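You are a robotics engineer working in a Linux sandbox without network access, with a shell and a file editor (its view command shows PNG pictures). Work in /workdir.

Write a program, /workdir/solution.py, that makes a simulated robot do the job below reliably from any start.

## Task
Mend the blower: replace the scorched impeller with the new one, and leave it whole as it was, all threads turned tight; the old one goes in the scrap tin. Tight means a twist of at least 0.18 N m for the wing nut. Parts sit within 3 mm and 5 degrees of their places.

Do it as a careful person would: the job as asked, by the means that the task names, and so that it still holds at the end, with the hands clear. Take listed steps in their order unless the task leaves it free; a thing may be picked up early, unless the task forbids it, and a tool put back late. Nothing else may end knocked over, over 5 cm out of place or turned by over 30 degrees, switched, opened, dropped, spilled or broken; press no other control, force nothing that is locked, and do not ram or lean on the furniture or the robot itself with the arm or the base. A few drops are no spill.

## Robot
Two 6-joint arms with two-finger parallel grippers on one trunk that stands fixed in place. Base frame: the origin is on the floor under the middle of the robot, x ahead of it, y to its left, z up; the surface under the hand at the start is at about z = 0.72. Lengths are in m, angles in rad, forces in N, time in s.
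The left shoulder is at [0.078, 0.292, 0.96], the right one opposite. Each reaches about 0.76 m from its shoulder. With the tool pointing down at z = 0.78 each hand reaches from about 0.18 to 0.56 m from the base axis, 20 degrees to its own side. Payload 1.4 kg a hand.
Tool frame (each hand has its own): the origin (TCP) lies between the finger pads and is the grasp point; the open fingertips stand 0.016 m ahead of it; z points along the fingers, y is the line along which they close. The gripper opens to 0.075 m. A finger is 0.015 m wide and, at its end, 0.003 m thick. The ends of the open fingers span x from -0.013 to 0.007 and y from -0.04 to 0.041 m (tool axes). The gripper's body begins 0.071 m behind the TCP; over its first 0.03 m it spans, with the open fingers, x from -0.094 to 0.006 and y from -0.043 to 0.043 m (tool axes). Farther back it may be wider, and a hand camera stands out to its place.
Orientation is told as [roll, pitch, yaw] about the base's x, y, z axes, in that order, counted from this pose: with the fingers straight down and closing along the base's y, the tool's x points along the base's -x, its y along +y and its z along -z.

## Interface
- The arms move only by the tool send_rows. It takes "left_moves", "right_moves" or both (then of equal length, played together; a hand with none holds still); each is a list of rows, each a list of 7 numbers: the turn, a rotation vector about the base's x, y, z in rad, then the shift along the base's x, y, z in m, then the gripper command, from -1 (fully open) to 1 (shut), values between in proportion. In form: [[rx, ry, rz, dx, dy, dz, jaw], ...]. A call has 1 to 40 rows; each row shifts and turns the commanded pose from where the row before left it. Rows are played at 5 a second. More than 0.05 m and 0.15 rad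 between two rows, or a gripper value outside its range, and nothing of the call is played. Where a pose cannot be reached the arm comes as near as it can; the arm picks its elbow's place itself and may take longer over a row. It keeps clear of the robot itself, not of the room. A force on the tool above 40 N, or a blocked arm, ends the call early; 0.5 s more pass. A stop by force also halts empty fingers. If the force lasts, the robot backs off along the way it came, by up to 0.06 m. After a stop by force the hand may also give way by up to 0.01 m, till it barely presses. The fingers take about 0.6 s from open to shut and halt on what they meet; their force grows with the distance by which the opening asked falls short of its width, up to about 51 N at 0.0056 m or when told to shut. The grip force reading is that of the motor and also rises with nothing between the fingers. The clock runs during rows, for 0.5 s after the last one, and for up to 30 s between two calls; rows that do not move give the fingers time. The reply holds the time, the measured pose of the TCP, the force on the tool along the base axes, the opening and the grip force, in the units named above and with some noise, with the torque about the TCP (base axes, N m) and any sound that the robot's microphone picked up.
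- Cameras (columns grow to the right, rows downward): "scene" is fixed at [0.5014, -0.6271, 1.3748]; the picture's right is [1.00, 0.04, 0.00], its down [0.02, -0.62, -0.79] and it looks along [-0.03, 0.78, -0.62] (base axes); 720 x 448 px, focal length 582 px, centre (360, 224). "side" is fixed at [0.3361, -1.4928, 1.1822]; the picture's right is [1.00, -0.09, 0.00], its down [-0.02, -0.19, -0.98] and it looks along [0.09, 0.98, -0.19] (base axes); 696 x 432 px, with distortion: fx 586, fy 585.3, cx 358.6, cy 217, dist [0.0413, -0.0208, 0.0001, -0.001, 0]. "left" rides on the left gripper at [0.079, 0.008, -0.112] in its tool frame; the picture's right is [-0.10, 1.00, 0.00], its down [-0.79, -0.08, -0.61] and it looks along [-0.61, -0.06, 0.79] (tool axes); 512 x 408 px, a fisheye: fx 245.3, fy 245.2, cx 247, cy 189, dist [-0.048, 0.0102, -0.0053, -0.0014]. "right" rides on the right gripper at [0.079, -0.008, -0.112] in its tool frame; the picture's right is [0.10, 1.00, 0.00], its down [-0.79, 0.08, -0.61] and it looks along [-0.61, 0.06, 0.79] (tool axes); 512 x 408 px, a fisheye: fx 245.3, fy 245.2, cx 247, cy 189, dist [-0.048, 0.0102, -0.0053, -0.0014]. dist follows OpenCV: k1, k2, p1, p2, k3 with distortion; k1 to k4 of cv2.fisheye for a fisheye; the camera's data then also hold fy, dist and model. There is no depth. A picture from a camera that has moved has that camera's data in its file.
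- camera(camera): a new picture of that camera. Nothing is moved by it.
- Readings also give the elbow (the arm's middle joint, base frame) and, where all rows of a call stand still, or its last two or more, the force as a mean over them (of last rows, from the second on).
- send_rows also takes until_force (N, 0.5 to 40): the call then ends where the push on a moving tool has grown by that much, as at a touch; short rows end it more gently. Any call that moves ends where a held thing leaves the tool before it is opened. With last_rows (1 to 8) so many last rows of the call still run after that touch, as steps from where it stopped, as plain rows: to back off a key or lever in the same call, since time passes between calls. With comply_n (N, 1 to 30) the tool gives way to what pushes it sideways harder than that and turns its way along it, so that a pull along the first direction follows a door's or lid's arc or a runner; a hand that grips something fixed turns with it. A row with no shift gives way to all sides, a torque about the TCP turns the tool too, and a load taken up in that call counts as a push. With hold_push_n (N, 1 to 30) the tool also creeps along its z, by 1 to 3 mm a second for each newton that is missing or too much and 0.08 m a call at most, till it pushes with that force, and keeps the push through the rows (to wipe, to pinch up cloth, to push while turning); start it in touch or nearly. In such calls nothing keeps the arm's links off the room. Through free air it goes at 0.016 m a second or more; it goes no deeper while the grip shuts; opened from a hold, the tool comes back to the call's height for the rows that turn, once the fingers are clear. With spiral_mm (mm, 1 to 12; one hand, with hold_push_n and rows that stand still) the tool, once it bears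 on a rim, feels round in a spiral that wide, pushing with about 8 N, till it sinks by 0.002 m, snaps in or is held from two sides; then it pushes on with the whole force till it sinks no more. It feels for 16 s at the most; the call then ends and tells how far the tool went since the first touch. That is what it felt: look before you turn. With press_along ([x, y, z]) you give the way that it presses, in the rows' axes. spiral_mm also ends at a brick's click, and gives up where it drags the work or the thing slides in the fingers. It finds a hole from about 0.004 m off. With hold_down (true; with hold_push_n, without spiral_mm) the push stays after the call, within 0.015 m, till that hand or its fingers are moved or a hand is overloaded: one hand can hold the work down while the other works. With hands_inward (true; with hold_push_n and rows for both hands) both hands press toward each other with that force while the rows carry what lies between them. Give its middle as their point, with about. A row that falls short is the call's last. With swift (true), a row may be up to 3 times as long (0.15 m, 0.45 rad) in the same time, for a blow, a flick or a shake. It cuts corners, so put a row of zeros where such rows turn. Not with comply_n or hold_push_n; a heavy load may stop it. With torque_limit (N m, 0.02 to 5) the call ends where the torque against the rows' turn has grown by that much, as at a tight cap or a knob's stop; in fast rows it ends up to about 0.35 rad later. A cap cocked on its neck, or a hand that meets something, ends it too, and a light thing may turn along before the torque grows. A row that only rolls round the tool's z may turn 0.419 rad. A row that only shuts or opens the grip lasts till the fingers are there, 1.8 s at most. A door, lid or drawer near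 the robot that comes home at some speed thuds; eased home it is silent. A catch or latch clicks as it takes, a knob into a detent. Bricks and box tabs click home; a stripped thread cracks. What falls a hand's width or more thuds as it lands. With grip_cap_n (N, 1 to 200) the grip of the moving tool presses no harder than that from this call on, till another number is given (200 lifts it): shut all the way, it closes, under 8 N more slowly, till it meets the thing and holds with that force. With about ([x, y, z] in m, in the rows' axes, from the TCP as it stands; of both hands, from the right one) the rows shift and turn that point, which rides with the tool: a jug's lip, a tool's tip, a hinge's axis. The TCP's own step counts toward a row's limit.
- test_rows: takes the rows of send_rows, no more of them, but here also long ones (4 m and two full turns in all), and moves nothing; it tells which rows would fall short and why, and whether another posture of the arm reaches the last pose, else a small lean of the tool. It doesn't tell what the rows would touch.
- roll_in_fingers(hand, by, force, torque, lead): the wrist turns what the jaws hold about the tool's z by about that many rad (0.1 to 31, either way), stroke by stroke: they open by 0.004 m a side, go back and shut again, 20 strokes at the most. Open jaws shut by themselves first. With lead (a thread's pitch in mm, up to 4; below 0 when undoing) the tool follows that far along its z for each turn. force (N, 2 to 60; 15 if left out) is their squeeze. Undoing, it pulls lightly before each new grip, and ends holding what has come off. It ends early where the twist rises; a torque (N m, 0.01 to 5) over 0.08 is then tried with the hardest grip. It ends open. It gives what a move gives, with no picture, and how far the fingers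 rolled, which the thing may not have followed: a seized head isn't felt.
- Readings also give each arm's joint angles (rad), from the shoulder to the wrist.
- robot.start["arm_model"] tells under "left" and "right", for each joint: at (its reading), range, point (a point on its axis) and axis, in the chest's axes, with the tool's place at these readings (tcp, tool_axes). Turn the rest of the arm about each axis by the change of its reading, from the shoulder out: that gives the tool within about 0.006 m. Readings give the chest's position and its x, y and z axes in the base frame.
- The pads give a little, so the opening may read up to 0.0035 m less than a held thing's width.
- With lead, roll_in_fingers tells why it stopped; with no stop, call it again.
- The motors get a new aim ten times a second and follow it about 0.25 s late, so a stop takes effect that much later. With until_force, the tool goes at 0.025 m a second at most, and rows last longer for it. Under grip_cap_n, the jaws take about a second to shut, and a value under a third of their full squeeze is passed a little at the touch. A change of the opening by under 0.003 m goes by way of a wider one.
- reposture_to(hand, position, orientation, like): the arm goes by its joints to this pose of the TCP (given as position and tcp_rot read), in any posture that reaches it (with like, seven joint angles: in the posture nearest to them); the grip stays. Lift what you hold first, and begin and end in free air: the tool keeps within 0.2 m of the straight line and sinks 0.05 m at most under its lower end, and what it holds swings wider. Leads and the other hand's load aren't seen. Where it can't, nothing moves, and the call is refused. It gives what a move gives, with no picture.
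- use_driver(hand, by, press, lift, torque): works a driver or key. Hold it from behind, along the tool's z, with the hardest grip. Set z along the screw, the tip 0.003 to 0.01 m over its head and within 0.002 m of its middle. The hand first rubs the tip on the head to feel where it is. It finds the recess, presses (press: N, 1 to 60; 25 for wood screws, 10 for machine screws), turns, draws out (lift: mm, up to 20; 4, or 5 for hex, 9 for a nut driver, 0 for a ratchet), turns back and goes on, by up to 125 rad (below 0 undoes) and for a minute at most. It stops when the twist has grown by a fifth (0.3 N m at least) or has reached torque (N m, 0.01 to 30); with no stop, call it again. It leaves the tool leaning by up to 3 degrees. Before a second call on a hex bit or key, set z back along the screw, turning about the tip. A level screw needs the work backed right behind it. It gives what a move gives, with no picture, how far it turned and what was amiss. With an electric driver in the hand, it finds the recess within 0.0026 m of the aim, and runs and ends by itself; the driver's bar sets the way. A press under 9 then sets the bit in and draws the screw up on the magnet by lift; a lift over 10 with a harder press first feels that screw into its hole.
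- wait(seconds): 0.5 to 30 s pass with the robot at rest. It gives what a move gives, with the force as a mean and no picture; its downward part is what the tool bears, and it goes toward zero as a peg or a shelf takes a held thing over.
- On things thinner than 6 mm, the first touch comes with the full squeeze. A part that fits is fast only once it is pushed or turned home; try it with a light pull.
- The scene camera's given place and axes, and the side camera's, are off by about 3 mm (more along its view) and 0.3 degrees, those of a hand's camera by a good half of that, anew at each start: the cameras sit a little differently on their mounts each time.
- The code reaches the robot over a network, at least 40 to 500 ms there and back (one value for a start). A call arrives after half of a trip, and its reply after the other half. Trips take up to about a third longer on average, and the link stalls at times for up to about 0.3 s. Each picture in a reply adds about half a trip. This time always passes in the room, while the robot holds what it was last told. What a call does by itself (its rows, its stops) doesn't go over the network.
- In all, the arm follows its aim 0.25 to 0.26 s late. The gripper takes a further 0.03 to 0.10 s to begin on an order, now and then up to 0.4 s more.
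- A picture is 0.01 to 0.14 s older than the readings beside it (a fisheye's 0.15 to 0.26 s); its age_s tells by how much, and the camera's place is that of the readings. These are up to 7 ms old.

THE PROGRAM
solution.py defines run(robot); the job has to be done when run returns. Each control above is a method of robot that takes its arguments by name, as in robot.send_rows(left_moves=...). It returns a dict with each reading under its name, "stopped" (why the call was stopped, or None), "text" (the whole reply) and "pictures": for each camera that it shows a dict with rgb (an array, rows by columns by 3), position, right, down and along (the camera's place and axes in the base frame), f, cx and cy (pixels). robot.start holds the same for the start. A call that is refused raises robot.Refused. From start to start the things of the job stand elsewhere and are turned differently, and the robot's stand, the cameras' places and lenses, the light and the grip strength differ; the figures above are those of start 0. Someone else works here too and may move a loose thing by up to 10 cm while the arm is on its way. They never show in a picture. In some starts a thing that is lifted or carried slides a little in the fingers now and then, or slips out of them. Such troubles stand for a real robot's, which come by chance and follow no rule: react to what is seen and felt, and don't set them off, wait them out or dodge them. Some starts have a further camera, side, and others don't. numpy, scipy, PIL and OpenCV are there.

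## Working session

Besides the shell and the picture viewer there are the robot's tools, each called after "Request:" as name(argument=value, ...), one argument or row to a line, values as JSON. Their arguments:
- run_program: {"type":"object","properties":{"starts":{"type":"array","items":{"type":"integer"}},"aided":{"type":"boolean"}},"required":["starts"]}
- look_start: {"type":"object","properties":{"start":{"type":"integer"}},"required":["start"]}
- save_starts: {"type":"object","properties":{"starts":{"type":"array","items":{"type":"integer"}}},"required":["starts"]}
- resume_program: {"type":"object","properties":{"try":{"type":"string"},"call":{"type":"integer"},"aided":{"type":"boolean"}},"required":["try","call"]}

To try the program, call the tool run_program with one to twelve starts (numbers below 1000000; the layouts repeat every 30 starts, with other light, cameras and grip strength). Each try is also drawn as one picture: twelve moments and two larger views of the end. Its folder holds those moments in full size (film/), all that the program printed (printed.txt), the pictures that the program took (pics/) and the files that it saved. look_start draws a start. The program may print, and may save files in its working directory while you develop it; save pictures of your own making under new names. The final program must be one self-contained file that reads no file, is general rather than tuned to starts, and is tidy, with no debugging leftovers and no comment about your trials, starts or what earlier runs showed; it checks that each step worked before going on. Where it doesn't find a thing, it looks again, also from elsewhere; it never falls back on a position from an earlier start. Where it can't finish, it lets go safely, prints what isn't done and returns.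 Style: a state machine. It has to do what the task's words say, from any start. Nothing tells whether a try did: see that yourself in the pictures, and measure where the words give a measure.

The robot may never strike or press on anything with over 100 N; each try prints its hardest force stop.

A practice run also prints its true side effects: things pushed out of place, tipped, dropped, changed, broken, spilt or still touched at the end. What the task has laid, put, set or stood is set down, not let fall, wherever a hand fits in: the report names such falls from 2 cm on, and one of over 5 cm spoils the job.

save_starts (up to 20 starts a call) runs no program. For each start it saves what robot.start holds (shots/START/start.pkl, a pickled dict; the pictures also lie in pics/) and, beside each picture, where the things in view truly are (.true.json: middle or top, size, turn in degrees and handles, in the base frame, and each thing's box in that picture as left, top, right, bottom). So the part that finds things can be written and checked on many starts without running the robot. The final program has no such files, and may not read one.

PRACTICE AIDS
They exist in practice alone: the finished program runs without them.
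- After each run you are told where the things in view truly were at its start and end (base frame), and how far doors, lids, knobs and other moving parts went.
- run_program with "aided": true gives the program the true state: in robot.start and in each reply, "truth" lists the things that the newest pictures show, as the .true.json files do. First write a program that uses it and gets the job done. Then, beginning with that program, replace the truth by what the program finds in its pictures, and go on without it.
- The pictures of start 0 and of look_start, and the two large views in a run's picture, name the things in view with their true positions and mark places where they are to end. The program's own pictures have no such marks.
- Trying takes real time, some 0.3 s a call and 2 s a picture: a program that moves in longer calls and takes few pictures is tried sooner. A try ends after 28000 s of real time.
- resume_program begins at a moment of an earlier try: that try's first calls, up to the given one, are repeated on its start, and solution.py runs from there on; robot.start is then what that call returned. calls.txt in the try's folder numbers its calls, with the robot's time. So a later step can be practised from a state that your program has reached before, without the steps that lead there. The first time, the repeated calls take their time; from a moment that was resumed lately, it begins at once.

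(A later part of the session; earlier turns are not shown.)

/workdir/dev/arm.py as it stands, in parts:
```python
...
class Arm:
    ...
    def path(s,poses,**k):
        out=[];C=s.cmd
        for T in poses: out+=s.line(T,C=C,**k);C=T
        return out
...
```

Request:
run_program(
  starts=[78,79,80,81,82,83,84,85,86,87,88,89],
)

```text
start 78: the program ran to its end; ended at 1458 s after 836 calls; force stops 0; side effects: none; picture: runs/037_start78/film.png
truly, at the start (base frame, m): blower body middle [0.404, 0.026, 0.762], turned -41.0 degrees; blue fan cover middle [0.391, 0.011, 0.799], turned -41.0 degrees; finger guard middle [0.391, 0.011, 0.804], turned -41.0 degrees; impeller middle [0.334, 0.275, 0.747], turned 104.0 degrees; wing nut middle [0.337, 0.059, 0.805], turned -41.0 degrees; wing nut middle [0.446, -0.036, 0.805], turned -41.0 degrees; scorched impeller middle [0.391, 0.011, 0.787], turned -41.0 degrees; scrap tin top [0.704, -0.047, 0.724], turned -48.0 degrees; spares board middle [0.288, 0.288, 0.724], turned -25.0 degrees; leaflet middle [0.6, 0.34, 0.853], turned -43.0 degrees
truly, at the end (base frame, m): blower body middle [0.403, 0.025, 0.762], turned -41.0 degrees; blue fan cover middle [0.39, 0.012, 0.799], turned -41.0 degrees; finger guard middle [0.39, 0.011, 0.804], turned -42.0 degrees; impeller middle [0.39, 0.011, 0.787], turned 49.0 degrees; wing nut middle [0.336, 0.058, 0.805], turned -3.0 degrees; wing nut middle [0.445, -0.036, 0.805], turned -136.0 degrees; scorched impeller middle [0.703, -0.042, 0.743], turned -118.0 degrees; scrap tin top [0.708, -0.049, 0.724], turned -48.0 degrees; spares board middle [0.288, 0.288, 0.724], turned -25.0 degrees; leaflet middle [0.6, 0.34, 0.853], turned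 -43.0 degrees
Done: the wing nut is on the table.
Done: the wing nut is on the table.
Done: the finger guard is on the table.
Done: the fan cover is on the table.
Done: the scorched impeller is in the tin.
Done: the new impeller is on the blower.
Done: the fan cover is on the blower.
Done: the finger guard is on the blower.
The wing nut is tight, at a twist of 0.52 N m.
Done: the wing nut is on the blower.
The wing nut is tight, at a twist of 0.52 N m.
Done: the wing nut is on the blower.

start 79: the program ran to its end; ended at 1573 s after 935 calls; force stops 0; side effects: none; picture: runs/037_start79/film.png
truly, at the start (base frame, m): blower body middle [0.489, 0.137, 0.762], turned -22.0 degrees; blue fan cover middle [0.482, 0.119, 0.799], turned -22.0 degrees; finger guard middle [0.482, 0.119, 0.804], turned -22.0 degrees; impeller middle [0.379, 0.343, 0.747], turned 40.0 degrees; wing nut middle [0.415, 0.146, 0.805], turned -22.0 degrees; wing nut middle [0.548, 0.092, 0.805], turned -22.0 degrees; scorched impeller middle [0.482, 0.119, 0.787], turned -22.0 degrees; scrap tin top [0.71, -0.023, 0.724], turned -54.0 degrees; spares board middle [0.343, 0.338, 0.724], turned -56.0 degrees; leaflet middle [0.642, 0.342, 0.853], turned -52.0 degrees
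truly, at the end (base frame, m): blower body middle [0.489, 0.137, 0.762], turned -22.0 degrees; blue fan cover middle [0.481, 0.119, 0.799], turned -22.0 degrees; finger guard middle [0.481, 0.119, 0.804], turned -22.0 degrees; impeller middle [0.481, 0.119, 0.787], turned 23.0 degrees; wing nut middle [0.415, 0.146, 0.805], turned -53.0 degrees; wing nut middle [0.548, 0.092, 0.805], turned -33.0 degrees; scorched impeller middle [0.708, -0.021, 0.743], turned -116.0 degrees; scrap tin top [0.711, -0.024, 0.724], turned -54.0 degrees; spares board middle [0.343, 0.338, 0.724], turned -56.0 degrees; leaflet middle [0.642, 0.342, 0.853], turned -52.0 degrees
Done: the wing nut is on the table.
Done: the wing nut is on the table.
Done: the finger guard is on the table.
Done: the fan cover is on the table.
Done: the scorched impeller is in the tin.
Done: the new impeller is on the blower.
Done: the fan cover is on the blower.
Done: the finger guard is on the blower.
The wing nut is tight, at a twist of 0.69 N m.
Done: the wing nut is on the blower.
The wing nut is tight, at a twist of 0.50 N m.
Done: the wing nut is on the blower.

start 80: the program ran to its end; ended at 1492 s after 742 calls; force stops 0; side effects: none; picture: runs/037_start80/film.png
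truly, at the start (base frame, m): blower body middle [0.429, 0.111, 0.762], turned -49.0 degrees; blue fan cover middle [0.415, 0.099, 0.799], turned -49.0 degrees; finger guard middle [0.415, 0.099, 0.804], turned -49.0 degrees; impeller middle [0.309, 0.372, 0.747], turned 50.0 degrees; wing nut middle [0.367, 0.153, 0.805], turned -49.0 degrees; wing nut middle [0.463, 0.045, 0.805], turned -49.0 degrees; scorched impeller middle [0.415, 0.099, 0.787], turned -49.0 degrees; scrap tin top [0.668, -0.04, 0.724], turned -42.0 degrees; spares board middle [0.268, 0.331, 0.724], turned -52.0 degrees
truly, at the end (base frame, m): blower body middle [0.429, 0.111, 0.762], turned -49.0 degrees; blue fan cover middle [0.414, 0.099, 0.799], turned -49.0 degrees; finger guard middle [0.415, 0.098, 0.804], turned -49.0 degrees; impeller middle [0.415, 0.098, 0.787], turned -4.0 degrees; wing nut middle [0.367, 0.152, 0.805], turned 22.0 degrees; wing nut middle [0.462, 0.044, 0.805], turned -109.0 degrees; scorched impeller middle [0.665, -0.035, 0.743], turned -118.0 degrees; scrap tin top [0.668, -0.04, 0.724], turned -42.0 degrees; spares board middle [0.268, 0.331, 0.724], turned -52.0 degrees
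Done: the wing nut is on the table.
Done: the wing nut is on the table.
Done: the finger guard is on the table.
Done: the fan cover is on the table.
Done: the scorched impeller is in the tin.
Done: the new impeller is on the blower.
Done: the fan cover is on the blower.
Done: the finger guard is on the blower.
The wing nut is tight, at a twist of 0.46 N m.
Done: the wing nut is on the blower.
The wing nut is tight, at a twist of 0.55 N m.
Done: the wing nut is on the blower.

start 81: the program ran to its end; ended at 1627 s after 761 calls; force stops 0; side effects: none; picture: runs/037_start81/film.png
truly, at the start (base frame, m): blower body middle [0.395, 0.035, 0.762], turned -19.0 degrees; blue fan cover middle [0.389, 0.017, 0.799], turned -19.0 degrees; finger guard middle [0.389, 0.017, 0.804], turned -19.0 degrees; impeller middle [0.299, 0.218, 0.747], turned -64.0 degrees; wing nut middle [0.321, 0.04, 0.805], turned -19.0 degrees; wing nut middle [0.457, -0.006, 0.805], turned -19.0 degrees; scorched impeller middle [0.389, 0.017, 0.787], turned -19.0 degrees; scrap tin top [0.714, -0.021, 0.724], turned -17.0 degrees; spares board middle [0.297, 0.284, 0.724], turned -36.0 degrees; take-away box right side middle [0.276, 0.066, 0.611], turned to 0.0 degrees (shut 90.0, open 0.0); take-away box right back ear middle [0.357, -0.015, 0.611], turned to 0.0 degrees (shut 90.0, open 0.0); leaflet middle [0.547, 0.375, 0.853], turned -53.0 degrees
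truly, at the end (base frame, m): blower body middle [0.395, 0.035, 0.762], turned -19.0 degrees; blue fan cover middle [0.389, 0.017, 0.799], turned -19.0 degrees; finger guard middle [0.389, 0.017, 0.804], turned -19.0 degrees; impeller middle [0.389, 0.017, 0.787], turned -64.0 degrees; wing nut middle [0.32, 0.04, 0.805], turned -22.0 degrees; wing nut middle [0.457, -0.006, 0.805], turned -121.0 degrees; scorched impeller middle [0.704, -0.012, 0.743], turned -72.0 degrees; scrap tin top [0.716, -0.022, 0.724], turned -17.0 degrees; spares board middle [0.297, 0.284, 0.724], turned -36.0 degrees; leaflet middle [0.547, 0.375, 0.853], turned -53.0 degrees
truly, parts that move: take-away box right side turns from 90 (shut) to 0 (open) degrees: 0 at the start, 0 to 0 on the way, 0 at the end; take-away box right back ear turns from 90 (shut) to 0 (open) degrees: 0 at the start, 0 to 0 on the way, 0 at the end
Done: the wing nut is on the table.
Done: the wing nut is on the table.
Done: the finger guard is on the table.
Done: the fan cover is on the table.
Done: the scorched impeller is in the tin.
Done: the new impeller is on the blower.
Done: the fan cover is on the blower.
Done: the finger guard is on the blower.
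The wing nut is tight, at a twist of 0.57 N m.
Done: the wing nut is on the blower.
The wing nut is tight, at a twist of 0.54 N m.
Done: the wing nut is on the blower.

start 82: the program ran to its end; ended at 839 s after 541 calls; force stops 0; side effects: none; picture: runs/037_start82/film.png
truly, at the start (base frame, m): blower body middle [0.41, 0.148, 0.762], turned -34.0 degrees; blue fan cover middle [0.4, 0.133, 0.799], turned -34.0 degrees; finger guard middle [0.4, 0.133, 0.804], turned -34.0 degrees; impeller middle [0.265, 0.424, 0.747], turned -102.0 degrees; wing nut middle [0.34, 0.172, 0.805], turned -34.0 degrees; wing nut middle [0.46, 0.093, 0.805], turned -34.0 degrees; scorched impeller middle [0.4, 0.133, 0.787], turned -34.0 degrees; scrap tin top [0.678, 0.027, 0.724], turned -49.0 degrees; spares board middle [0.293, 0.357, 0.724], turned -35.0 degrees; leaflet middle [0.632, 0.341, 0.853], turned -42.0 degrees
truly, at the end (base frame, m): 
Done: the wing nut is on the table.
Done: the wing nut is on the table.
Trouble: the left arm was stopped: stopped in row 7 (left hand): the held thing left the tool; the commanded pose is now the measured one.
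Trouble: the finger guard is not where it was.
Trouble: the finger guard is not where it was.
Trouble: the finger guard was not felt where it was seen.
Trouble: the finger guard was not felt where it was seen.
Trouble: the grip on the finger guard missed.
Trouble: the grip on the finger guard missed.
Not done: the finger guard is not on the table.
Not done: the fan cover is not on the table.
Not done: the scorched impeller is not in the tin.
Not done: the new impeller is not on the blower.
Not done: the fan cover is not on the blower.
Not done: the finger guard is not on the blower.
Not done: the wing nut is not on the blower.
Not done: the wing nut is not on the blower.

start 83: the program ran to its end; ended at 1310 s after 741 calls; force stops 0; side effects: none; picture: runs/037_start83/film.png
truly, at the start (base frame, m): blower body middle [0.435, 0.094, 0.762], turned -78.0 degrees; blue fan cover middle [0.416, 0.09, 0.799], turned -78.0 degrees; finger guard middle [0.416, 0.09, 0.804], turned -78.0 degrees; impeller middle [0.326, 0.388, 0.739], turned -148.0 degrees; wing nut middle [0.401, 0.161, 0.805], turned -78.0 degrees; wing nut middle [0.431, 0.02, 0.805], turned -78.0 degrees; scorched impeller middle [0.416, 0.09, 0.787], turned -78.0 degrees; scrap tin top [0.687, -0.066, 0.724], turned -38.0 degrees; spares board middle [0.243, 0.279, 0.724], turned -59.0 degrees; leaflet middle [0.631, 0.254, 0.853], turned -45.0 degrees; take-away box middle [0.366, 0.157, 0.611], turned -135.0 degrees; take-away box right back ear middle [0.357, -0.015, 0.611], turned to 0.0 degrees (shut 90.0, open 0.0); take-away box front wall middle [0.285, 0.239, 0.611], turned to -0.0 degrees (shut 90.0, open 0.0); take-away box right lid wing middle [0.446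, -0.089, 0.611], turned to 0.0 degrees (shut 90.0, open 0.0); take-away box right side middle [0.276, 0.066, 0.611], turned to 0.0 degrees (shut 90.0, open 0.0); take-away box inner wall middle [0.243, 0.281, 0.611], turned to -0.0 degrees (shut 90.0, open 0.0)
truly, at the end (base frame, m): blower body middle [0.434, 0.094, 0.762], turned -78.0 degrees; blue fan cover middle [0.415, 0.09, 0.799], turned -79.0 degrees; finger guard middle [0.415, 0.09, 0.804], turned -79.0 degrees; impeller middle [0.415, 0.09, 0.787], turned 147.0 degrees; wing nut middle [0.401, 0.16, 0.805], turned -6.0 degrees; wing nut middle [0.43, 0.019, 0.805], turned -36.0 degrees; scorched impeller middle [0.68, -0.058, 0.743], turned -164.0 degrees; scrap tin top [0.689, -0.066, 0.724], turned -38.0 degrees; spares board middle [0.243, 0.279, 0.724], turned -59.0 degrees; take-away box inner wall middle [0.243, 0.281, 0.611], turned to -0.0 degrees (shut 90.0, open 0.0); take-away box front wall middle [0.285, 0.239, 0.611], turned to -0.0 degrees (shut 90.0, open 0.0); leaflet middle [0.631, 0.254, 0.853], turned -45.0 degrees; cornbread middle [0.11, 0.286, 0.631], turned -45.0 degrees; serving board middle [0.163, 0.339, 0.615], turned -45.0 degrees; take-away box middle [0.366, 0.157, 0.611], turned -135.0 degrees; take-away box right front ear middle [0.195, 0.148, 0.611], turned to -0.0 degrees (shut 90.0, open 0.0)
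truly, parts that move: take-away box right back ear turns from 90 (shut) to 0 (open) degrees: 0 at the start, 0 to 0 on the way, 0 at the end; take-away box front wall turns from 90 (shut) to 0 (open) degrees: -0 at the start, -0 to -0 on the way, -0 at the end; take-away box right lid wing turns from 90 (shut) to 0 (open) degrees: 0 at the start, 0 to 0 on the way, 0 at the end; take-away box right side turns from 90 (shut) to 0 (open) degrees: 0 at the start, 0 to 0 on the way, 0 at the end; take-away box inner wall turns from 90 (shut) to 0 (open) degrees: -0 at the start, -0 to -0 on the way, -0 at the end; take-away box back wall turns from 90 (shut) to 0 (open) degrees: -0 at the start, -0 to -0 on the way, -0 at the end; take-away box right front ear turns from 90 (shut) to 0 (open) degrees: -0 at the start, -0 to -0 on the way, -0 at the end; take-away box lid turns from 90 (shut) to 0 (open) degrees: 0 at the start, 0 to 0 on the way, 0 at the end
Done: the wing nut is on the table.
Done: the wing nut is on the table.
Done: the finger guard is on the table.
Done: the fan cover is on the table.
Done: the scorched impeller is in the tin.
Done: the new impeller is on the blower.
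Done: the fan cover is on the blower.
Done: the finger guard is on the blower.
The wing nut is tight, at a twist of 0.80 N m.
Done: the wing nut is on the blower.
The wing nut is tight, at a twist of 0.63 N m.
Done: the wing nut is on the blower.

start 84: the program ran to its end; ended at 1491 s after 977 calls; force stops 0; side effects: none; picture: runs/037_start84/film.png
truly, at the start (base frame, m): blower body middle [0.57, 0.123, 0.762], turned -95.0 degrees; blue fan cover middle [0.551, 0.125, 0.799], turned -95.0 degrees; finger guard middle [0.551, 0.125, 0.804], turned -95.0 degrees; impeller middle [0.416, 0.096, 0.739], turned -60.0 degrees; wing nut middle [0.558, 0.196, 0.805], turned -95.0 degrees; wing nut middle [0.544, 0.053, 0.805], turned -95.0 degrees; scorched impeller middle [0.551, 0.125, 0.787], turned -95.0 degrees; scrap tin top [0.628, -0.155, 0.724], turned -88.0 degrees; spares board middle [0.527, 0.389, 0.724], turned -110.0 degrees; scrap tin middle [0.628, -0.155, 0.737], turned -88.0 degrees
truly, at the end (base frame, m): blower body middle [0.569, 0.123, 0.762], turned -96.0 degrees; blue fan cover middle [0.55, 0.124, 0.799], turned -96.0 degrees; finger guard middle [0.55, 0.124, 0.804], turned -96.0 degrees; impeller middle [0.55, 0.124, 0.787], turned -50.0 degrees; wing nut middle [0.557, 0.196, 0.805], turned 31.0 degrees; wing nut middle [0.543, 0.053, 0.805], turned 142.0 degrees; scorched impeller middle [0.626, -0.153, 0.743], turned 139.0 degrees; scrap tin top [0.629, -0.156, 0.724], turned -88.0 degrees; spares board middle [0.527, 0.389, 0.724], turned -110.0 degrees
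truly, parts that move: smoker lid turns from 0 (shut) to 102 (open) degrees: -0 at the start, -0 to -0 on the way, -0 at the end
Done: the wing nut is on the table.
Done: the wing nut is on the table.
Done: the finger guard is on the table.
Done: the fan cover is on the table.
Done: the scorched impeller is in the tin.
Done: the new impeller is on the blower.
Done: the fan cover is on the blower.
Trouble: the left arm was stopped: stopped in row 9 (left hand): the held thing left the tool; the commanded pose is now the measured one.
Done: the finger guard is on the blower.
The wing nut is tight, at a twist of 0.47 N m.
Done: the wing nut is on the blower.
The wing nut is tight, at a twist of 0.52 N m.
Done: the wing nut is on the blower.

start 85: the program ran to its end; ended at 1327 s after 782 calls; force stops 0; side effects: none; picture: runs/037_start85/film.png
truly, at the start (base frame, m): blower body middle [0.412, 0.062, 0.762], turned -16.0 degrees; blue fan cover middle [0.407, 0.044, 0.799], turned -16.0 degrees; finger guard middle [0.407, 0.044, 0.804], turned -16.0 degrees; impeller middle [0.284, 0.214, 0.747], turned -40.0 degrees; wing nut middle [0.338, 0.064, 0.805], turned -16.0 degrees; wing nut middle [0.477, 0.024, 0.805], turned -16.0 degrees; scorched impeller middle [0.407, 0.044, 0.787], turned -16.0 degrees; scrap tin top [0.687, -0.019, 0.724], turned -65.0 degrees; spares board middle [0.307, 0.282, 0.724], turned -42.0 degrees; take-away box right back ear middle [0.357, -0.015, 0.611], turned to 0.0 degrees (shut 90.0, open 0.0); take-away box right lid wing middle [0.446, -0.089, 0.611], turned to 0.0 degrees (shut 90.0, open 0.0); take-away box right side middle [0.276, 0.066, 0.611], turned to 0.0 degrees (shut 90.0,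 open 0.0); take-away box right front ear middle [0.195, 0.148, 0.611], turned to -0.0 degrees (shut 90.0, open 0.0); leaflet middle [0.58, 0.384, 0.853], turned -45.0 degrees; scrap tin middle [0.687, -0.019, 0.737], turned -65.0 degrees; serving board middle [0.163, 0.339, 0.615], turned -45.0 degrees
truly, at the end (base frame, m): blower body middle [0.412, 0.062, 0.762], turned -16.0 degrees; blue fan cover middle [0.407, 0.045, 0.799], turned -16.0 degrees; finger guard middle [0.407, 0.044, 0.804], turned -16.0 degrees; impeller middle [0.407, 0.044, 0.787], turned 29.0 degrees; wing nut middle [0.337, 0.064, 0.805], turned -58.0 degrees; wing nut middle [0.476, 0.024, 0.805], turned -10.0 degrees; scorched impeller middle [0.682, -0.012, 0.743], turned -116.0 degrees; scrap tin top [0.69, -0.021, 0.724], turned -65.0 degrees; spares board middle [0.306, 0.283, 0.724], turned -42.0 degrees; leaflet middle [0.58, 0.384, 0.853], turned -45.0 degrees; serving board middle [0.163, 0.339, 0.615], turned -45.0 degrees; take-away box right front ear middle [0.195, 0.148, 0.611], turned to -0.0 degrees (shut 90.0, open 0.0)
truly, parts that move: take-away box right back ear turns from 90 (shut) to 0 (open) degrees: 0 at the start, 0 to 0 on the way, 0 at the end; take-away box right lid wing turns from 90 (shut) to 0 (open) degrees: 0 at the start, 0 to 0 on the way, 0 at the end; take-away box right side turns from 90 (shut) to 0 (open) degrees: 0 at the start, 0 to 0 on the way, 0 at the end; take-away box right front ear turns from 90 (shut) to 0 (open) degrees: -0 at the start, -0 to -0 on the way, -0 at the end
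Done: the wing nut is on the table.
Done: the wing nut is on the table.
Done: the finger guard is on the table.
Done: the fan cover is on the table.
Done: the scorched impeller is in the tin.
Done: the new impeller is on the blower.
Done: the fan cover is on the blower.
Done: the finger guard is on the blower.
The wing nut is tight, at a twist of 0.50 N m.
Done: the wing nut is on the blower.
The wing nut is tight, at a twist of 0.52 N m.
Done: the wing nut is on the blower.

start 86: the program ran to its end; ended at 1278 s after 758 calls; force stops 0; side effects: none; picture: runs/037_start86/film.png
truly, at the start (base frame, m): blower body middle [0.449, 0.083, 0.762], turned -72.0 degrees; blue fan cover middle [0.431, 0.077, 0.799], turned -72.0 degrees; finger guard middle [0.431, 0.077, 0.804], turned -72.0 degrees; impeller middle [0.318, 0.343, 0.747], turned -137.0 degrees; wing nut middle [0.408, 0.145, 0.805], turned -72.0 degrees; wing nut middle [0.453, 0.008, 0.805], turned -72.0 degrees; scorched impeller middle [0.431, 0.077, 0.787], turned -72.0 degrees; scrap tin top [0.705, -0.042, 0.724], turned -60.0 degrees; spares board middle [0.28, 0.319, 0.724], turned -80.0 degrees; leaflet middle [0.624, 0.347, 0.853], turned -37.0 degrees
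truly, at the end (base frame, m): blower body middle [0.448, 0.082, 0.762], turned -72.0 degrees; blue fan cover middle [0.431, 0.076, 0.799], turned -72.0 degrees; finger guard middle [0.43, 0.075, 0.804], turned -72.0 degrees; impeller middle [0.43, 0.076, 0.787], turned -162.0 degrees; wing nut middle [0.407, 0.144, 0.805], turned -29.0 degrees; wing nut middle [0.453, 0.008, 0.805], turned -112.0 degrees; scorched impeller middle [0.695, -0.033, 0.743], turned -162.0 degrees; scrap tin top [0.707, -0.043, 0.724], turned -60.0 degrees; spares board middle [0.28, 0.319, 0.724], turned -80.0 degrees; leaflet middle [0.624, 0.347, 0.853], turned -37.0 degrees
Done: the wing nut is on the table.
Done: the wing nut is on the table.
Done: the finger guard is on the table.
Done: the fan cover is on the table.
Done: the scorched impeller is in the tin.
Done: the new impeller is on the blower.
Done: the fan cover is on the blower.
Done: the finger guard is on the blower.
The wing nut is tight, at a twist of 0.56 N m.
Done: the wing nut is on the blower.
The wing nut is tight, at a twist of 0.53 N m.
Done: the wing nut is on the blower.

start 87: the program ran to its end; ended at 1523 s after 1005 calls; force stops 0; side effects: none; picture: runs/037_start87/film.png
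truly, at the start (base frame, m): blower body middle [0.442, 0.055, 0.762], turned 3.0 degrees; blue fan cover middle [0.443, 0.036, 0.799], turned 3.0 degrees; finger guard middle [0.443, 0.036, 0.804], turned 3.0 degrees; impeller middle [0.285, 0.269, 0.747], turned -145.0 degrees; wing nut middle [0.371, 0.032, 0.805], turned 3.0 degrees; wing nut middle [0.515, 0.04, 0.805], turned 3.0 degrees; scorched impeller middle [0.443, 0.036, 0.787], turned 3.0 degrees; scrap tin top [0.683, -0.055, 0.724], turned -37.0 degrees; spares board middle [0.234, 0.273, 0.724], turned -5.0 degrees
truly, at the end (base frame, m): blower body middle [0.442, 0.055, 0.762], turned 3.0 degrees; blue fan cover middle [0.442, 0.036, 0.799], turned 3.0 degrees; finger guard middle [0.442, 0.036, 0.804], turned 3.0 degrees; impeller middle [0.443, 0.036, 0.787], turned -132.0 degrees; wing nut middle [0.371, 0.033, 0.805], turned -125.0 degrees; wing nut middle [0.515, 0.04, 0.805], turned -66.0 degrees; scorched impeller middle [0.676, -0.048, 0.743], turned -76.0 degrees; scrap tin top [0.684, -0.055, 0.724], turned -37.0 degrees; spares board middle [0.234, 0.273, 0.724], turned -5.0 degrees
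Done: the wing nut is on the table.
Done: the wing nut is on the table.
Done: the finger guard is on the table.
Done: the fan cover is on the table.
Done: the scorched impeller is in the tin.
Done: the new impeller is on the blower.
Done: the fan cover is on the blower.
Done: the finger guard is on the blower.
The wing nut is tight, at a twist of 0.50 N m.
Done: the wing nut is on the blower.
The wing nut is tight, at a twist of 0.66 N m.
Done: the wing nut is on the blower.

start 88: the program ran to its end; ended at 1298 s after 738 calls; force stops 0; side effects: none; picture: runs/037_start88/film.png
truly, at the start (base frame, m): blower body middle [0.41, 0.109, 0.762], turned -57.0 degrees; blue fan cover middle [0.394, 0.099, 0.799], turned -57.0 degrees; finger guard middle [0.394, 0.099, 0.804], turned -57.0 degrees; impeller middle [0.333, 0.388, 0.739], turned -133.0 degrees; wing nut middle [0.355, 0.159, 0.805], turned -57.0 degrees; wing nut middle [0.433, 0.038, 0.805], turned -57.0 degrees; scorched impeller middle [0.394, 0.099, 0.787], turned -57.0 degrees; scrap tin top [0.647, -0.024, 0.724], turned -54.0 degrees; spares board middle [0.229, 0.31, 0.724], turned -8.0 degrees; leaflet middle [0.621, 0.298, 0.853], turned -45.0 degrees; take-away box right back ear middle [0.322, 0.02, 0.611], turned to 0.0 degrees (shut 90.0, open 0.0); take-away box right side middle [0.241, 0.101, 0.611], turned to 0.0 degrees (shut 90.0, open 0.0); take-away box right front ear middle [0.159, 0.183, 0.611], turned to -0.0 degrees (shut 90.0, open 0.0); scrap tin middle [0.647, -0.024, 0.737], turned -54.0 degrees
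truly, at the end (base frame, m): blower body middle [0.41, 0.108, 0.762], turned -57.0 degrees; blue fan cover middle [0.394, 0.098, 0.799], turned -57.0 degrees; finger guard middle [0.394, 0.099, 0.804], turned -58.0 degrees; impeller middle [0.394, 0.098, 0.787], turned -147.0 degrees; wing nut middle [0.355, 0.159, 0.805], turned 11.0 degrees; wing nut middle [0.433, 0.038, 0.805], turned 9.0 degrees; scorched impeller middle [0.636, -0.015, 0.743], turned -163.0 degrees; scrap tin top [0.648, -0.025, 0.724], turned -54.0 degrees; spares board middle [0.229, 0.31, 0.724], turned -8.0 degrees; leaflet middle [0.621, 0.298, 0.853], turned -45.0 degrees; take-away box right front ear middle [0.159, 0.183, 0.611], turned to -0.0 degrees (shut 90.0, open 0.0); take-away box right side middle [0.241, 0.101, 0.611], turned to 0.0 degrees (shut 90.0, open 0.0)
truly, parts that move: take-away box right back ear turns from 90 (shut) to 0 (open) degrees: 0 at the start, 0 to 0 on the way, 0 at the end; take-away box right side turns from 90 (shut) to 0 (open) degrees: 0 at the start, 0 to 0 on the way, 0 at the end; take-away box right front ear turns from 90 (shut) to 0 (open) degrees: -0 at the start, -0 to -0 on the way, -0 at the end
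Done: the wing nut is on the table.
Done: the wing nut is on the table.
Done: the finger guard is on the table.
Done: the fan cover is on the table.
Done: the scorched impeller is in the tin.
Done: the new impeller is on the blower.
Done: the fan cover is on the blower.
Done: the finger guard is on the blower.
The wing nut is tight, at a twist of 0.57 N m.
Done: the wing nut is on the blower.
The wing nut is tight, at a twist of 0.43 N m.
Done: the wing nut is on the blower.

start 89: the program ran to its end; ended at 1243 s after 733 calls; force stops 0; side effects: none; picture: runs/037_start89/film.png
truly, at the start (base frame, m): blower body middle [0.411, 0.101, 0.762], turned -35.0 degrees; blue fan cover middle [0.4, 0.085, 0.799], turned -35.0 degrees; finger guard middle [0.4, 0.085, 0.804], turned -35.0 degrees; impeller middle [0.322, 0.418, 0.747], turned -19.0 degrees; wing nut middle [0.341, 0.126, 0.805], turned -35.0 degrees; wing nut middle [0.459, 0.044, 0.805], turned -35.0 degrees; scorched impeller middle [0.4, 0.085, 0.787], turned -35.0 degrees; scrap tin top [0.674, 0.034, 0.724], turned -60.0 degrees; spares board middle [0.279, 0.397, 0.724], turned -31.0 degrees; take-away box right side middle [0.276, 0.137, 0.611], turned to 0.0 degrees (shut 90.0, open 0.0); take-away box right front ear middle [0.195, 0.218, 0.611], turned to -0.0 degrees (shut 90.0, open 0.0); take-away box right back ear middle [0.357, 0.056, 0.611], turned to 0.0 degrees (shut 90.0, open 0.0); take-away box right lid wing middle [0.446, -0.018, 0.611], turned to 0.0 degrees (shut 90.0, open 0.0); leaflet middle [0.681, 0.325, 0.853], turned -46.0 degrees; serving board middle [0.163, 0.41, 0.615], turned -45.0 degrees
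truly, at the end (base frame, m): blower body middle [0.41, 0.1, 0.762], turned -35.0 degrees; blue fan cover middle [0.399, 0.084, 0.799], turned -35.0 degrees; finger guard middle [0.4, 0.084, 0.804], turned -36.0 degrees; impeller middle [0.399, 0.084, 0.787], turned -80.0 degrees; wing nut middle [0.34, 0.126, 0.805], turned 11.0 degrees; wing nut middle [0.458, 0.043, 0.805], turned -39.0 degrees; scorched impeller middle [0.669, 0.038, 0.743], turned -113.0 degrees; scrap tin top [0.676, 0.034, 0.724], turned -60.0 degrees; spares board middle [0.279, 0.397, 0.724], turned -31.0 degrees; take-away box right front ear middle [0.195, 0.218, 0.611], turned to -0.0 degrees (shut 90.0, open 0.0); serving board middle [0.163, 0.41, 0.615], turned -45.0 degrees; take-away box right side middle [0.276, 0.137, 0.611], turned to 0.0 degrees (shut 90.0, open 0.0); leaflet middle [0.681, 0.325, 0.853], turned -46.0 degrees
truly, parts that move: take-away box right side turns from 90 (shut) to 0 (open) degrees: 0 at the start, 0 to 0 on the way, 0 at the end; take-away box right front ear turns from 90 (shut) to 0 (open) degrees: -0 at the start, -0 to -0 on the way, -0 at the end; take-away box right back ear turns from 90 (shut) to 0 (open) degrees: 0 at the start, 0 to 0 on the way, 0 at the end; take-away box right lid wing turns from 90 (shut) to 0 (open) degrees: 0 at the start, 0 to 0 on the way, 0 at the end
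Done: the wing nut is on the table.
Done: the wing nut is on the table.
Done: the finger guard is on the table.
Done: the fan cover is on the table.
Done: the scorched impeller is in the tin.
Done: the new impeller is on the blower.
Done: the fan cover is on the blower.
Done: the finger guard is on the blower.
The wing nut is tight, at a twist of 0.45 N m.
Done: the wing nut is on the blower.
The wing nut is tight, at a twist of 0.50 N m.
Done: the wing nut is on the blower.
```

```bash
cd /workdir; ls; ls runs | tail -15; cat runs/037_start82/printed.txt; cmp solution.py dev/final_037.py && echo same; wc -l src/*
```

```text
dev
pics
runs
shots
solution.py
src
start0
034_start133
035_start133
036_start133
037_start78
037_start79
037_start80
037_start81
037_start82
037_start83
037_start84
037_start85
037_start86
037_start87
037_start88
037_start89
Done: the wing nut is on the table.
Done: the wing nut is on the table.
Trouble: the left arm was stopped: stopped in row 7 (left hand): the held thing left the tool; the commanded pose is now the measured one.
Trouble: the finger guard is not where it was.
Trouble: the finger guard is not where it was.
Trouble: the finger guard was not felt where it was seen.
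Trouble: the finger guard was not felt where it was seen.
Trouble: the grip on the finger guard missed.
Trouble: the grip on the finger guard missed.
Not done: the finger guard is not on the table.
Not done: the fan cover is not on the table.
Not done: the scorched impeller is not in the tin.
Not done: the new impeller is not on the blower.
Not done: the fan cover is not on the blower.
Not done: the finger guard is not on the blower.
Not done: the wing nut is not on the blower.
Not done: the wing nut is not on the blower.
same
    6 src/0_head.txt
  114 src/a_geom.py
  392 src/b_vision.py
  423 src/c_arm.py
  106 src/d_things.py
   99 src/e_table.py
  278 src/f_eyes.py
  448 src/g_hand.py
  141 src/h_job.py
 2007 total
```

View /workdir/runs/037_start82/film.png

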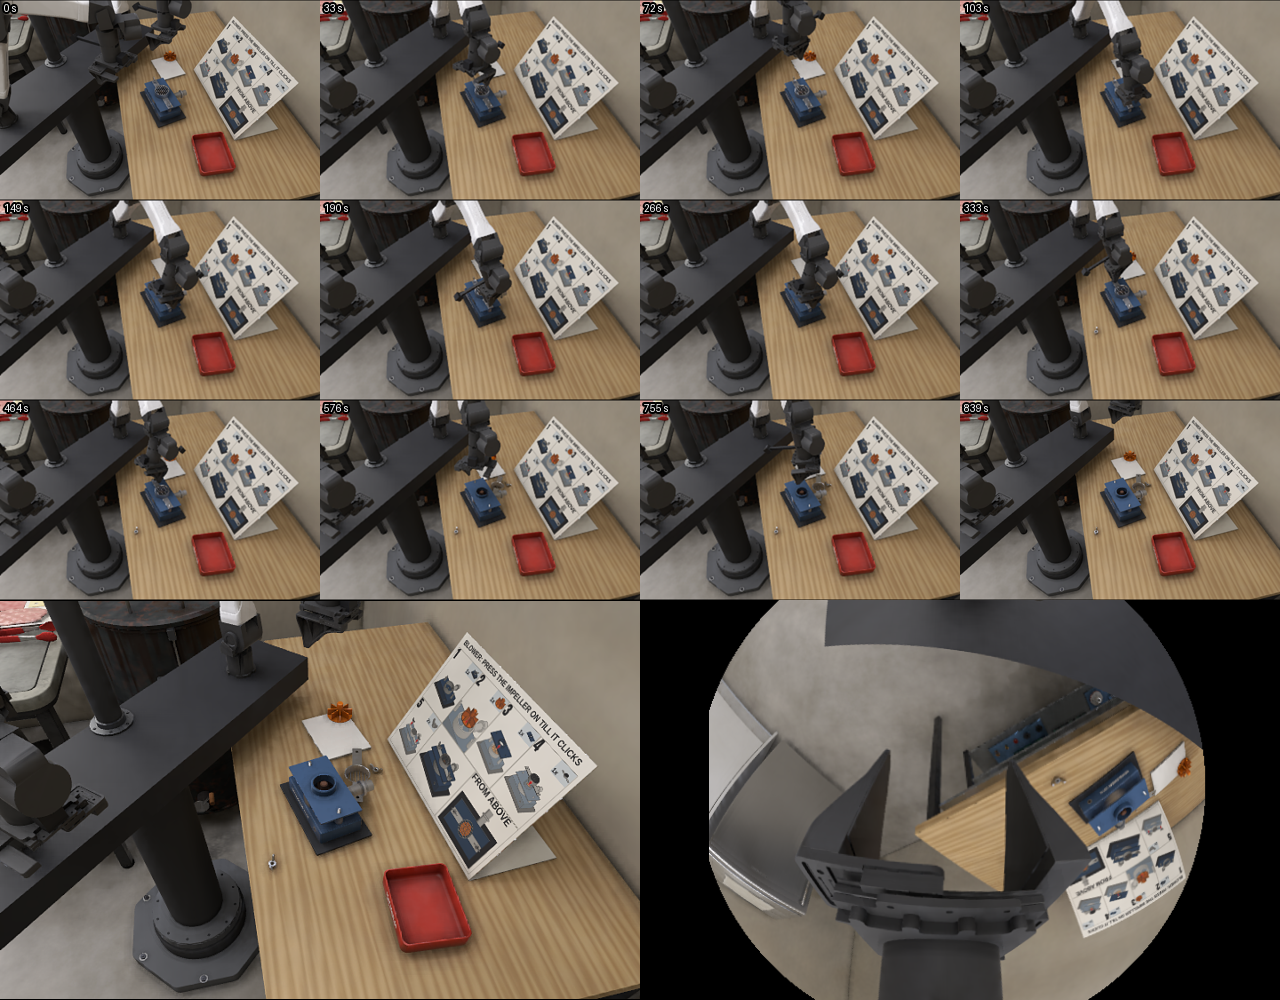

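```bash
cd /workdir; ls runs/037_start82 runs/037_start82/film; ls runs/037_start82/pics | tail -30; cat runs/037_start82/calls.txt | tail -150 | cut -c1-160 | head -80
```

```text
runs/037_start82:
calls.txt
film
film.png
pics
printed.txt
solution.py

runs/037_start82/film:
00_0s.png
01_33s.png
02_72s.png
03_103s.png
04_149s.png
05_190s.png
06_266s.png
07_333s.png
08_464s.png
09_576s.png
10_755s.png
11_839s.png
538_left.json
538_left.png
540_left.json
540_left.png
542_left.json
542_left.png
545_left.json
545_left.png
547_left.json
547_left.png
555_left.json
555_left.png
560_left.json
560_left.png
562_left.json
562_left.png
565_left.json
565_left.png
567_left.json
567_left.png
569_left.json
569_left.png
571_left.json
571_left.png
574_left.json
574_left.png
576_left.json
576_left.png
587_left.json
587_left.png
392 608.0 s send_rows
393 608.1 s camera
394 609.9 s send_rows
395 610.0 s camera
396 612.2 s send_rows
397 612.2 s camera
398 614.0 s send_rows
399 614.1 s camera
400 615.9 s send_rows
401 616.0 s camera
402 617.8 s send_rows
403 617.8 s camera
404 631.7 s send_rows
405 631.7 s camera
406 633.9 s send_rows
407 634.0 s camera
408 637.3 s send_rows
409 637.3 s camera
410 642.8 s send_rows
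411 642.9 s camera
412 646.1 s send_rows
413 646.2 s camera
414 648.6 s send_rows
415 651.2 s send_rows
416 651.3 s camera
417 652.7 s send_rows
418 652.8 s camera
419 654.5 s send_rows
420 655.8 s send_rows
421 657.4 s send_rows
422 657.5 s camera
423 658.9 s send_rows
424 662.1 s send_rows
425 662.2 s camera
426 664.3 s send_rows
427 664.3 s camera
428 666.8 s send_rows
429 666.8 s camera
430 668.8 s send_rows
431 668.9 s camera
432 670.7 s send_rows
433 670.7 s camera
434 672.5 s send_rows
435 672.6 s camera
436 678.2 s send_rows
437 678.3 s camera
438 683.8 s send_rows
439 683.8 s camera
440 685.9 s send_rows
441 688.7 s send_rows
442 688.7 s camera
443 690.7 s send_rows
444 690.7 s camera
445 692.7 s send_rows
446 693.6 s send_rows
447 695.2 s send_rows
448 696.8 s send_rows
449 698.4 s send_rows
450 699.4 s send_rows
451 701.7 s send_rows
452 704.3 s send_rows
453 704.4 s camera
454 707.1 s send_rows
455 707.1 s camera
456 711.4 s send_rows
457 711.5 s camera
458 714.1 s send_rows
459 714.2 s camera
460 716.8 s send_rows
461 716.9 s camera
462 720.9 s send_rows
463 721.0 s camera
464 725.6 s send_rows
465 727.4 s send_rows
466 727.5 s camera
467 729.4 s send_rows
468 729.5 s camera
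469 731.4 s send_rows
470 731.5 s camera
471 733.5 s send_rows
```

```bash
cd /workdir; cat dev/pics.py
```

```text
# pics.py run [n...]: sheet of the program's own pictures; without n lists them
import sys,glob,os,cv2,numpy as np
d='../runs/'+sys.argv[1]+'/pics/';fs=sorted(glob.glob(d+'*_left.png'),key=lambda f:int(os.path.basename(f).split('_')[0]))
ns=[int(os.path.basename(f).split('_')[0]) for f in fs]
cams=[l.split() for l in open(d+'../calls.txt') if 'camera' in l]
if len(sys.argv)==2: print(len(ns),ns[:5],ns[-5:],len(cams),cams[-1])
else:
    ims=[]
    for a in sys.argv[2:]:
        for n in (range(*map(int,a.split(':'))) if ':' in a else [int(a)]):
            im=cv2.imread(fs[n]);im=cv2.resize(im[95:255,150:350],(512,408),interpolation=cv2.INTER_CUBIC) if os.environ.get('Z') else im;cv2.putText(im,f'{n} call {cams[n-1][0]}',(4,22),0,.8,(0,255,255),2);ims.append(im)
    c=min(len(ims),4 if len(ims)>9 else 3)
    while len(ims)%c: ims.append(ims[0]*0)
    s=np.vstack([np.hstack(ims[i:i+c]) for i in range(0,len(ims),c)])
    cv2.imwrite('/tmp/o.png',cv2.resize(s,None,fx=3/max(c,3),fy=3/max(c,3),interpolation=cv2.INTER_AREA))
```

```bash
cd /workdir/dev; python pics.py 037_start82; python - <<'E'
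import glob,os
d='../runs/037_start82/pics/'
fs=sorted(glob.glob(d+'*_left.png'),key=lambda f:int(os.path.basename(f).split('_')[0]))
cams=[l.split() for l in open(d+'../calls.txt') if 'camera' in l]
for i,c in enumerate(cams):
    if 480<float(c[1])<640: print(i+1,c[:2],end=' | ')
E
```

```text
135 [0, 4, 6, 8, 11] [569, 571, 574, 576, 587] 134 ['537', '829.0', 's', 'camera']
59 ['312', '487.4'] | 60 ['314', '491.8'] | 61 ['324', '504.7'] | 62 ['327', '510.3'] | 63 ['329', '512.0'] | 64 ['343', '527.5'] | 65 ['346', '531.4'] | 66 ['351', '539.5'] | 67 ['353', '542.2'] | 68 ['355', '546.5'] | 69 ['357', '549.2'] | 70 ['359', '551.9'] | 71 ['361', '556.0'] | 72 ['364', '562.3'] | 73 ['366', '564.3'] | 74 ['368', '566.4'] | 75 ['372', '573.0'] | 76 ['374', '575.8'] | 77 ['376', '580.1'] | 78 ['378', '582.9'] | 79 ['380', '585.5'] | 80 ['382', '589.6'] | 81 ['385', '596.0'] | 82 ['387', '598.0'] | 83 ['389', '600.1'] | 84 ['393', '608.1'] | 85 ['395', '610.0'] | 86 ['397', '612.2'] | 87 ['399', '614.1'] | 88 ['401', '616.0'] | 89 ['403', '617.8'] | 90 ['405', '631.7'] | 91 ['407', '634.0'] | 92 ['409', '637.3'] | 
```

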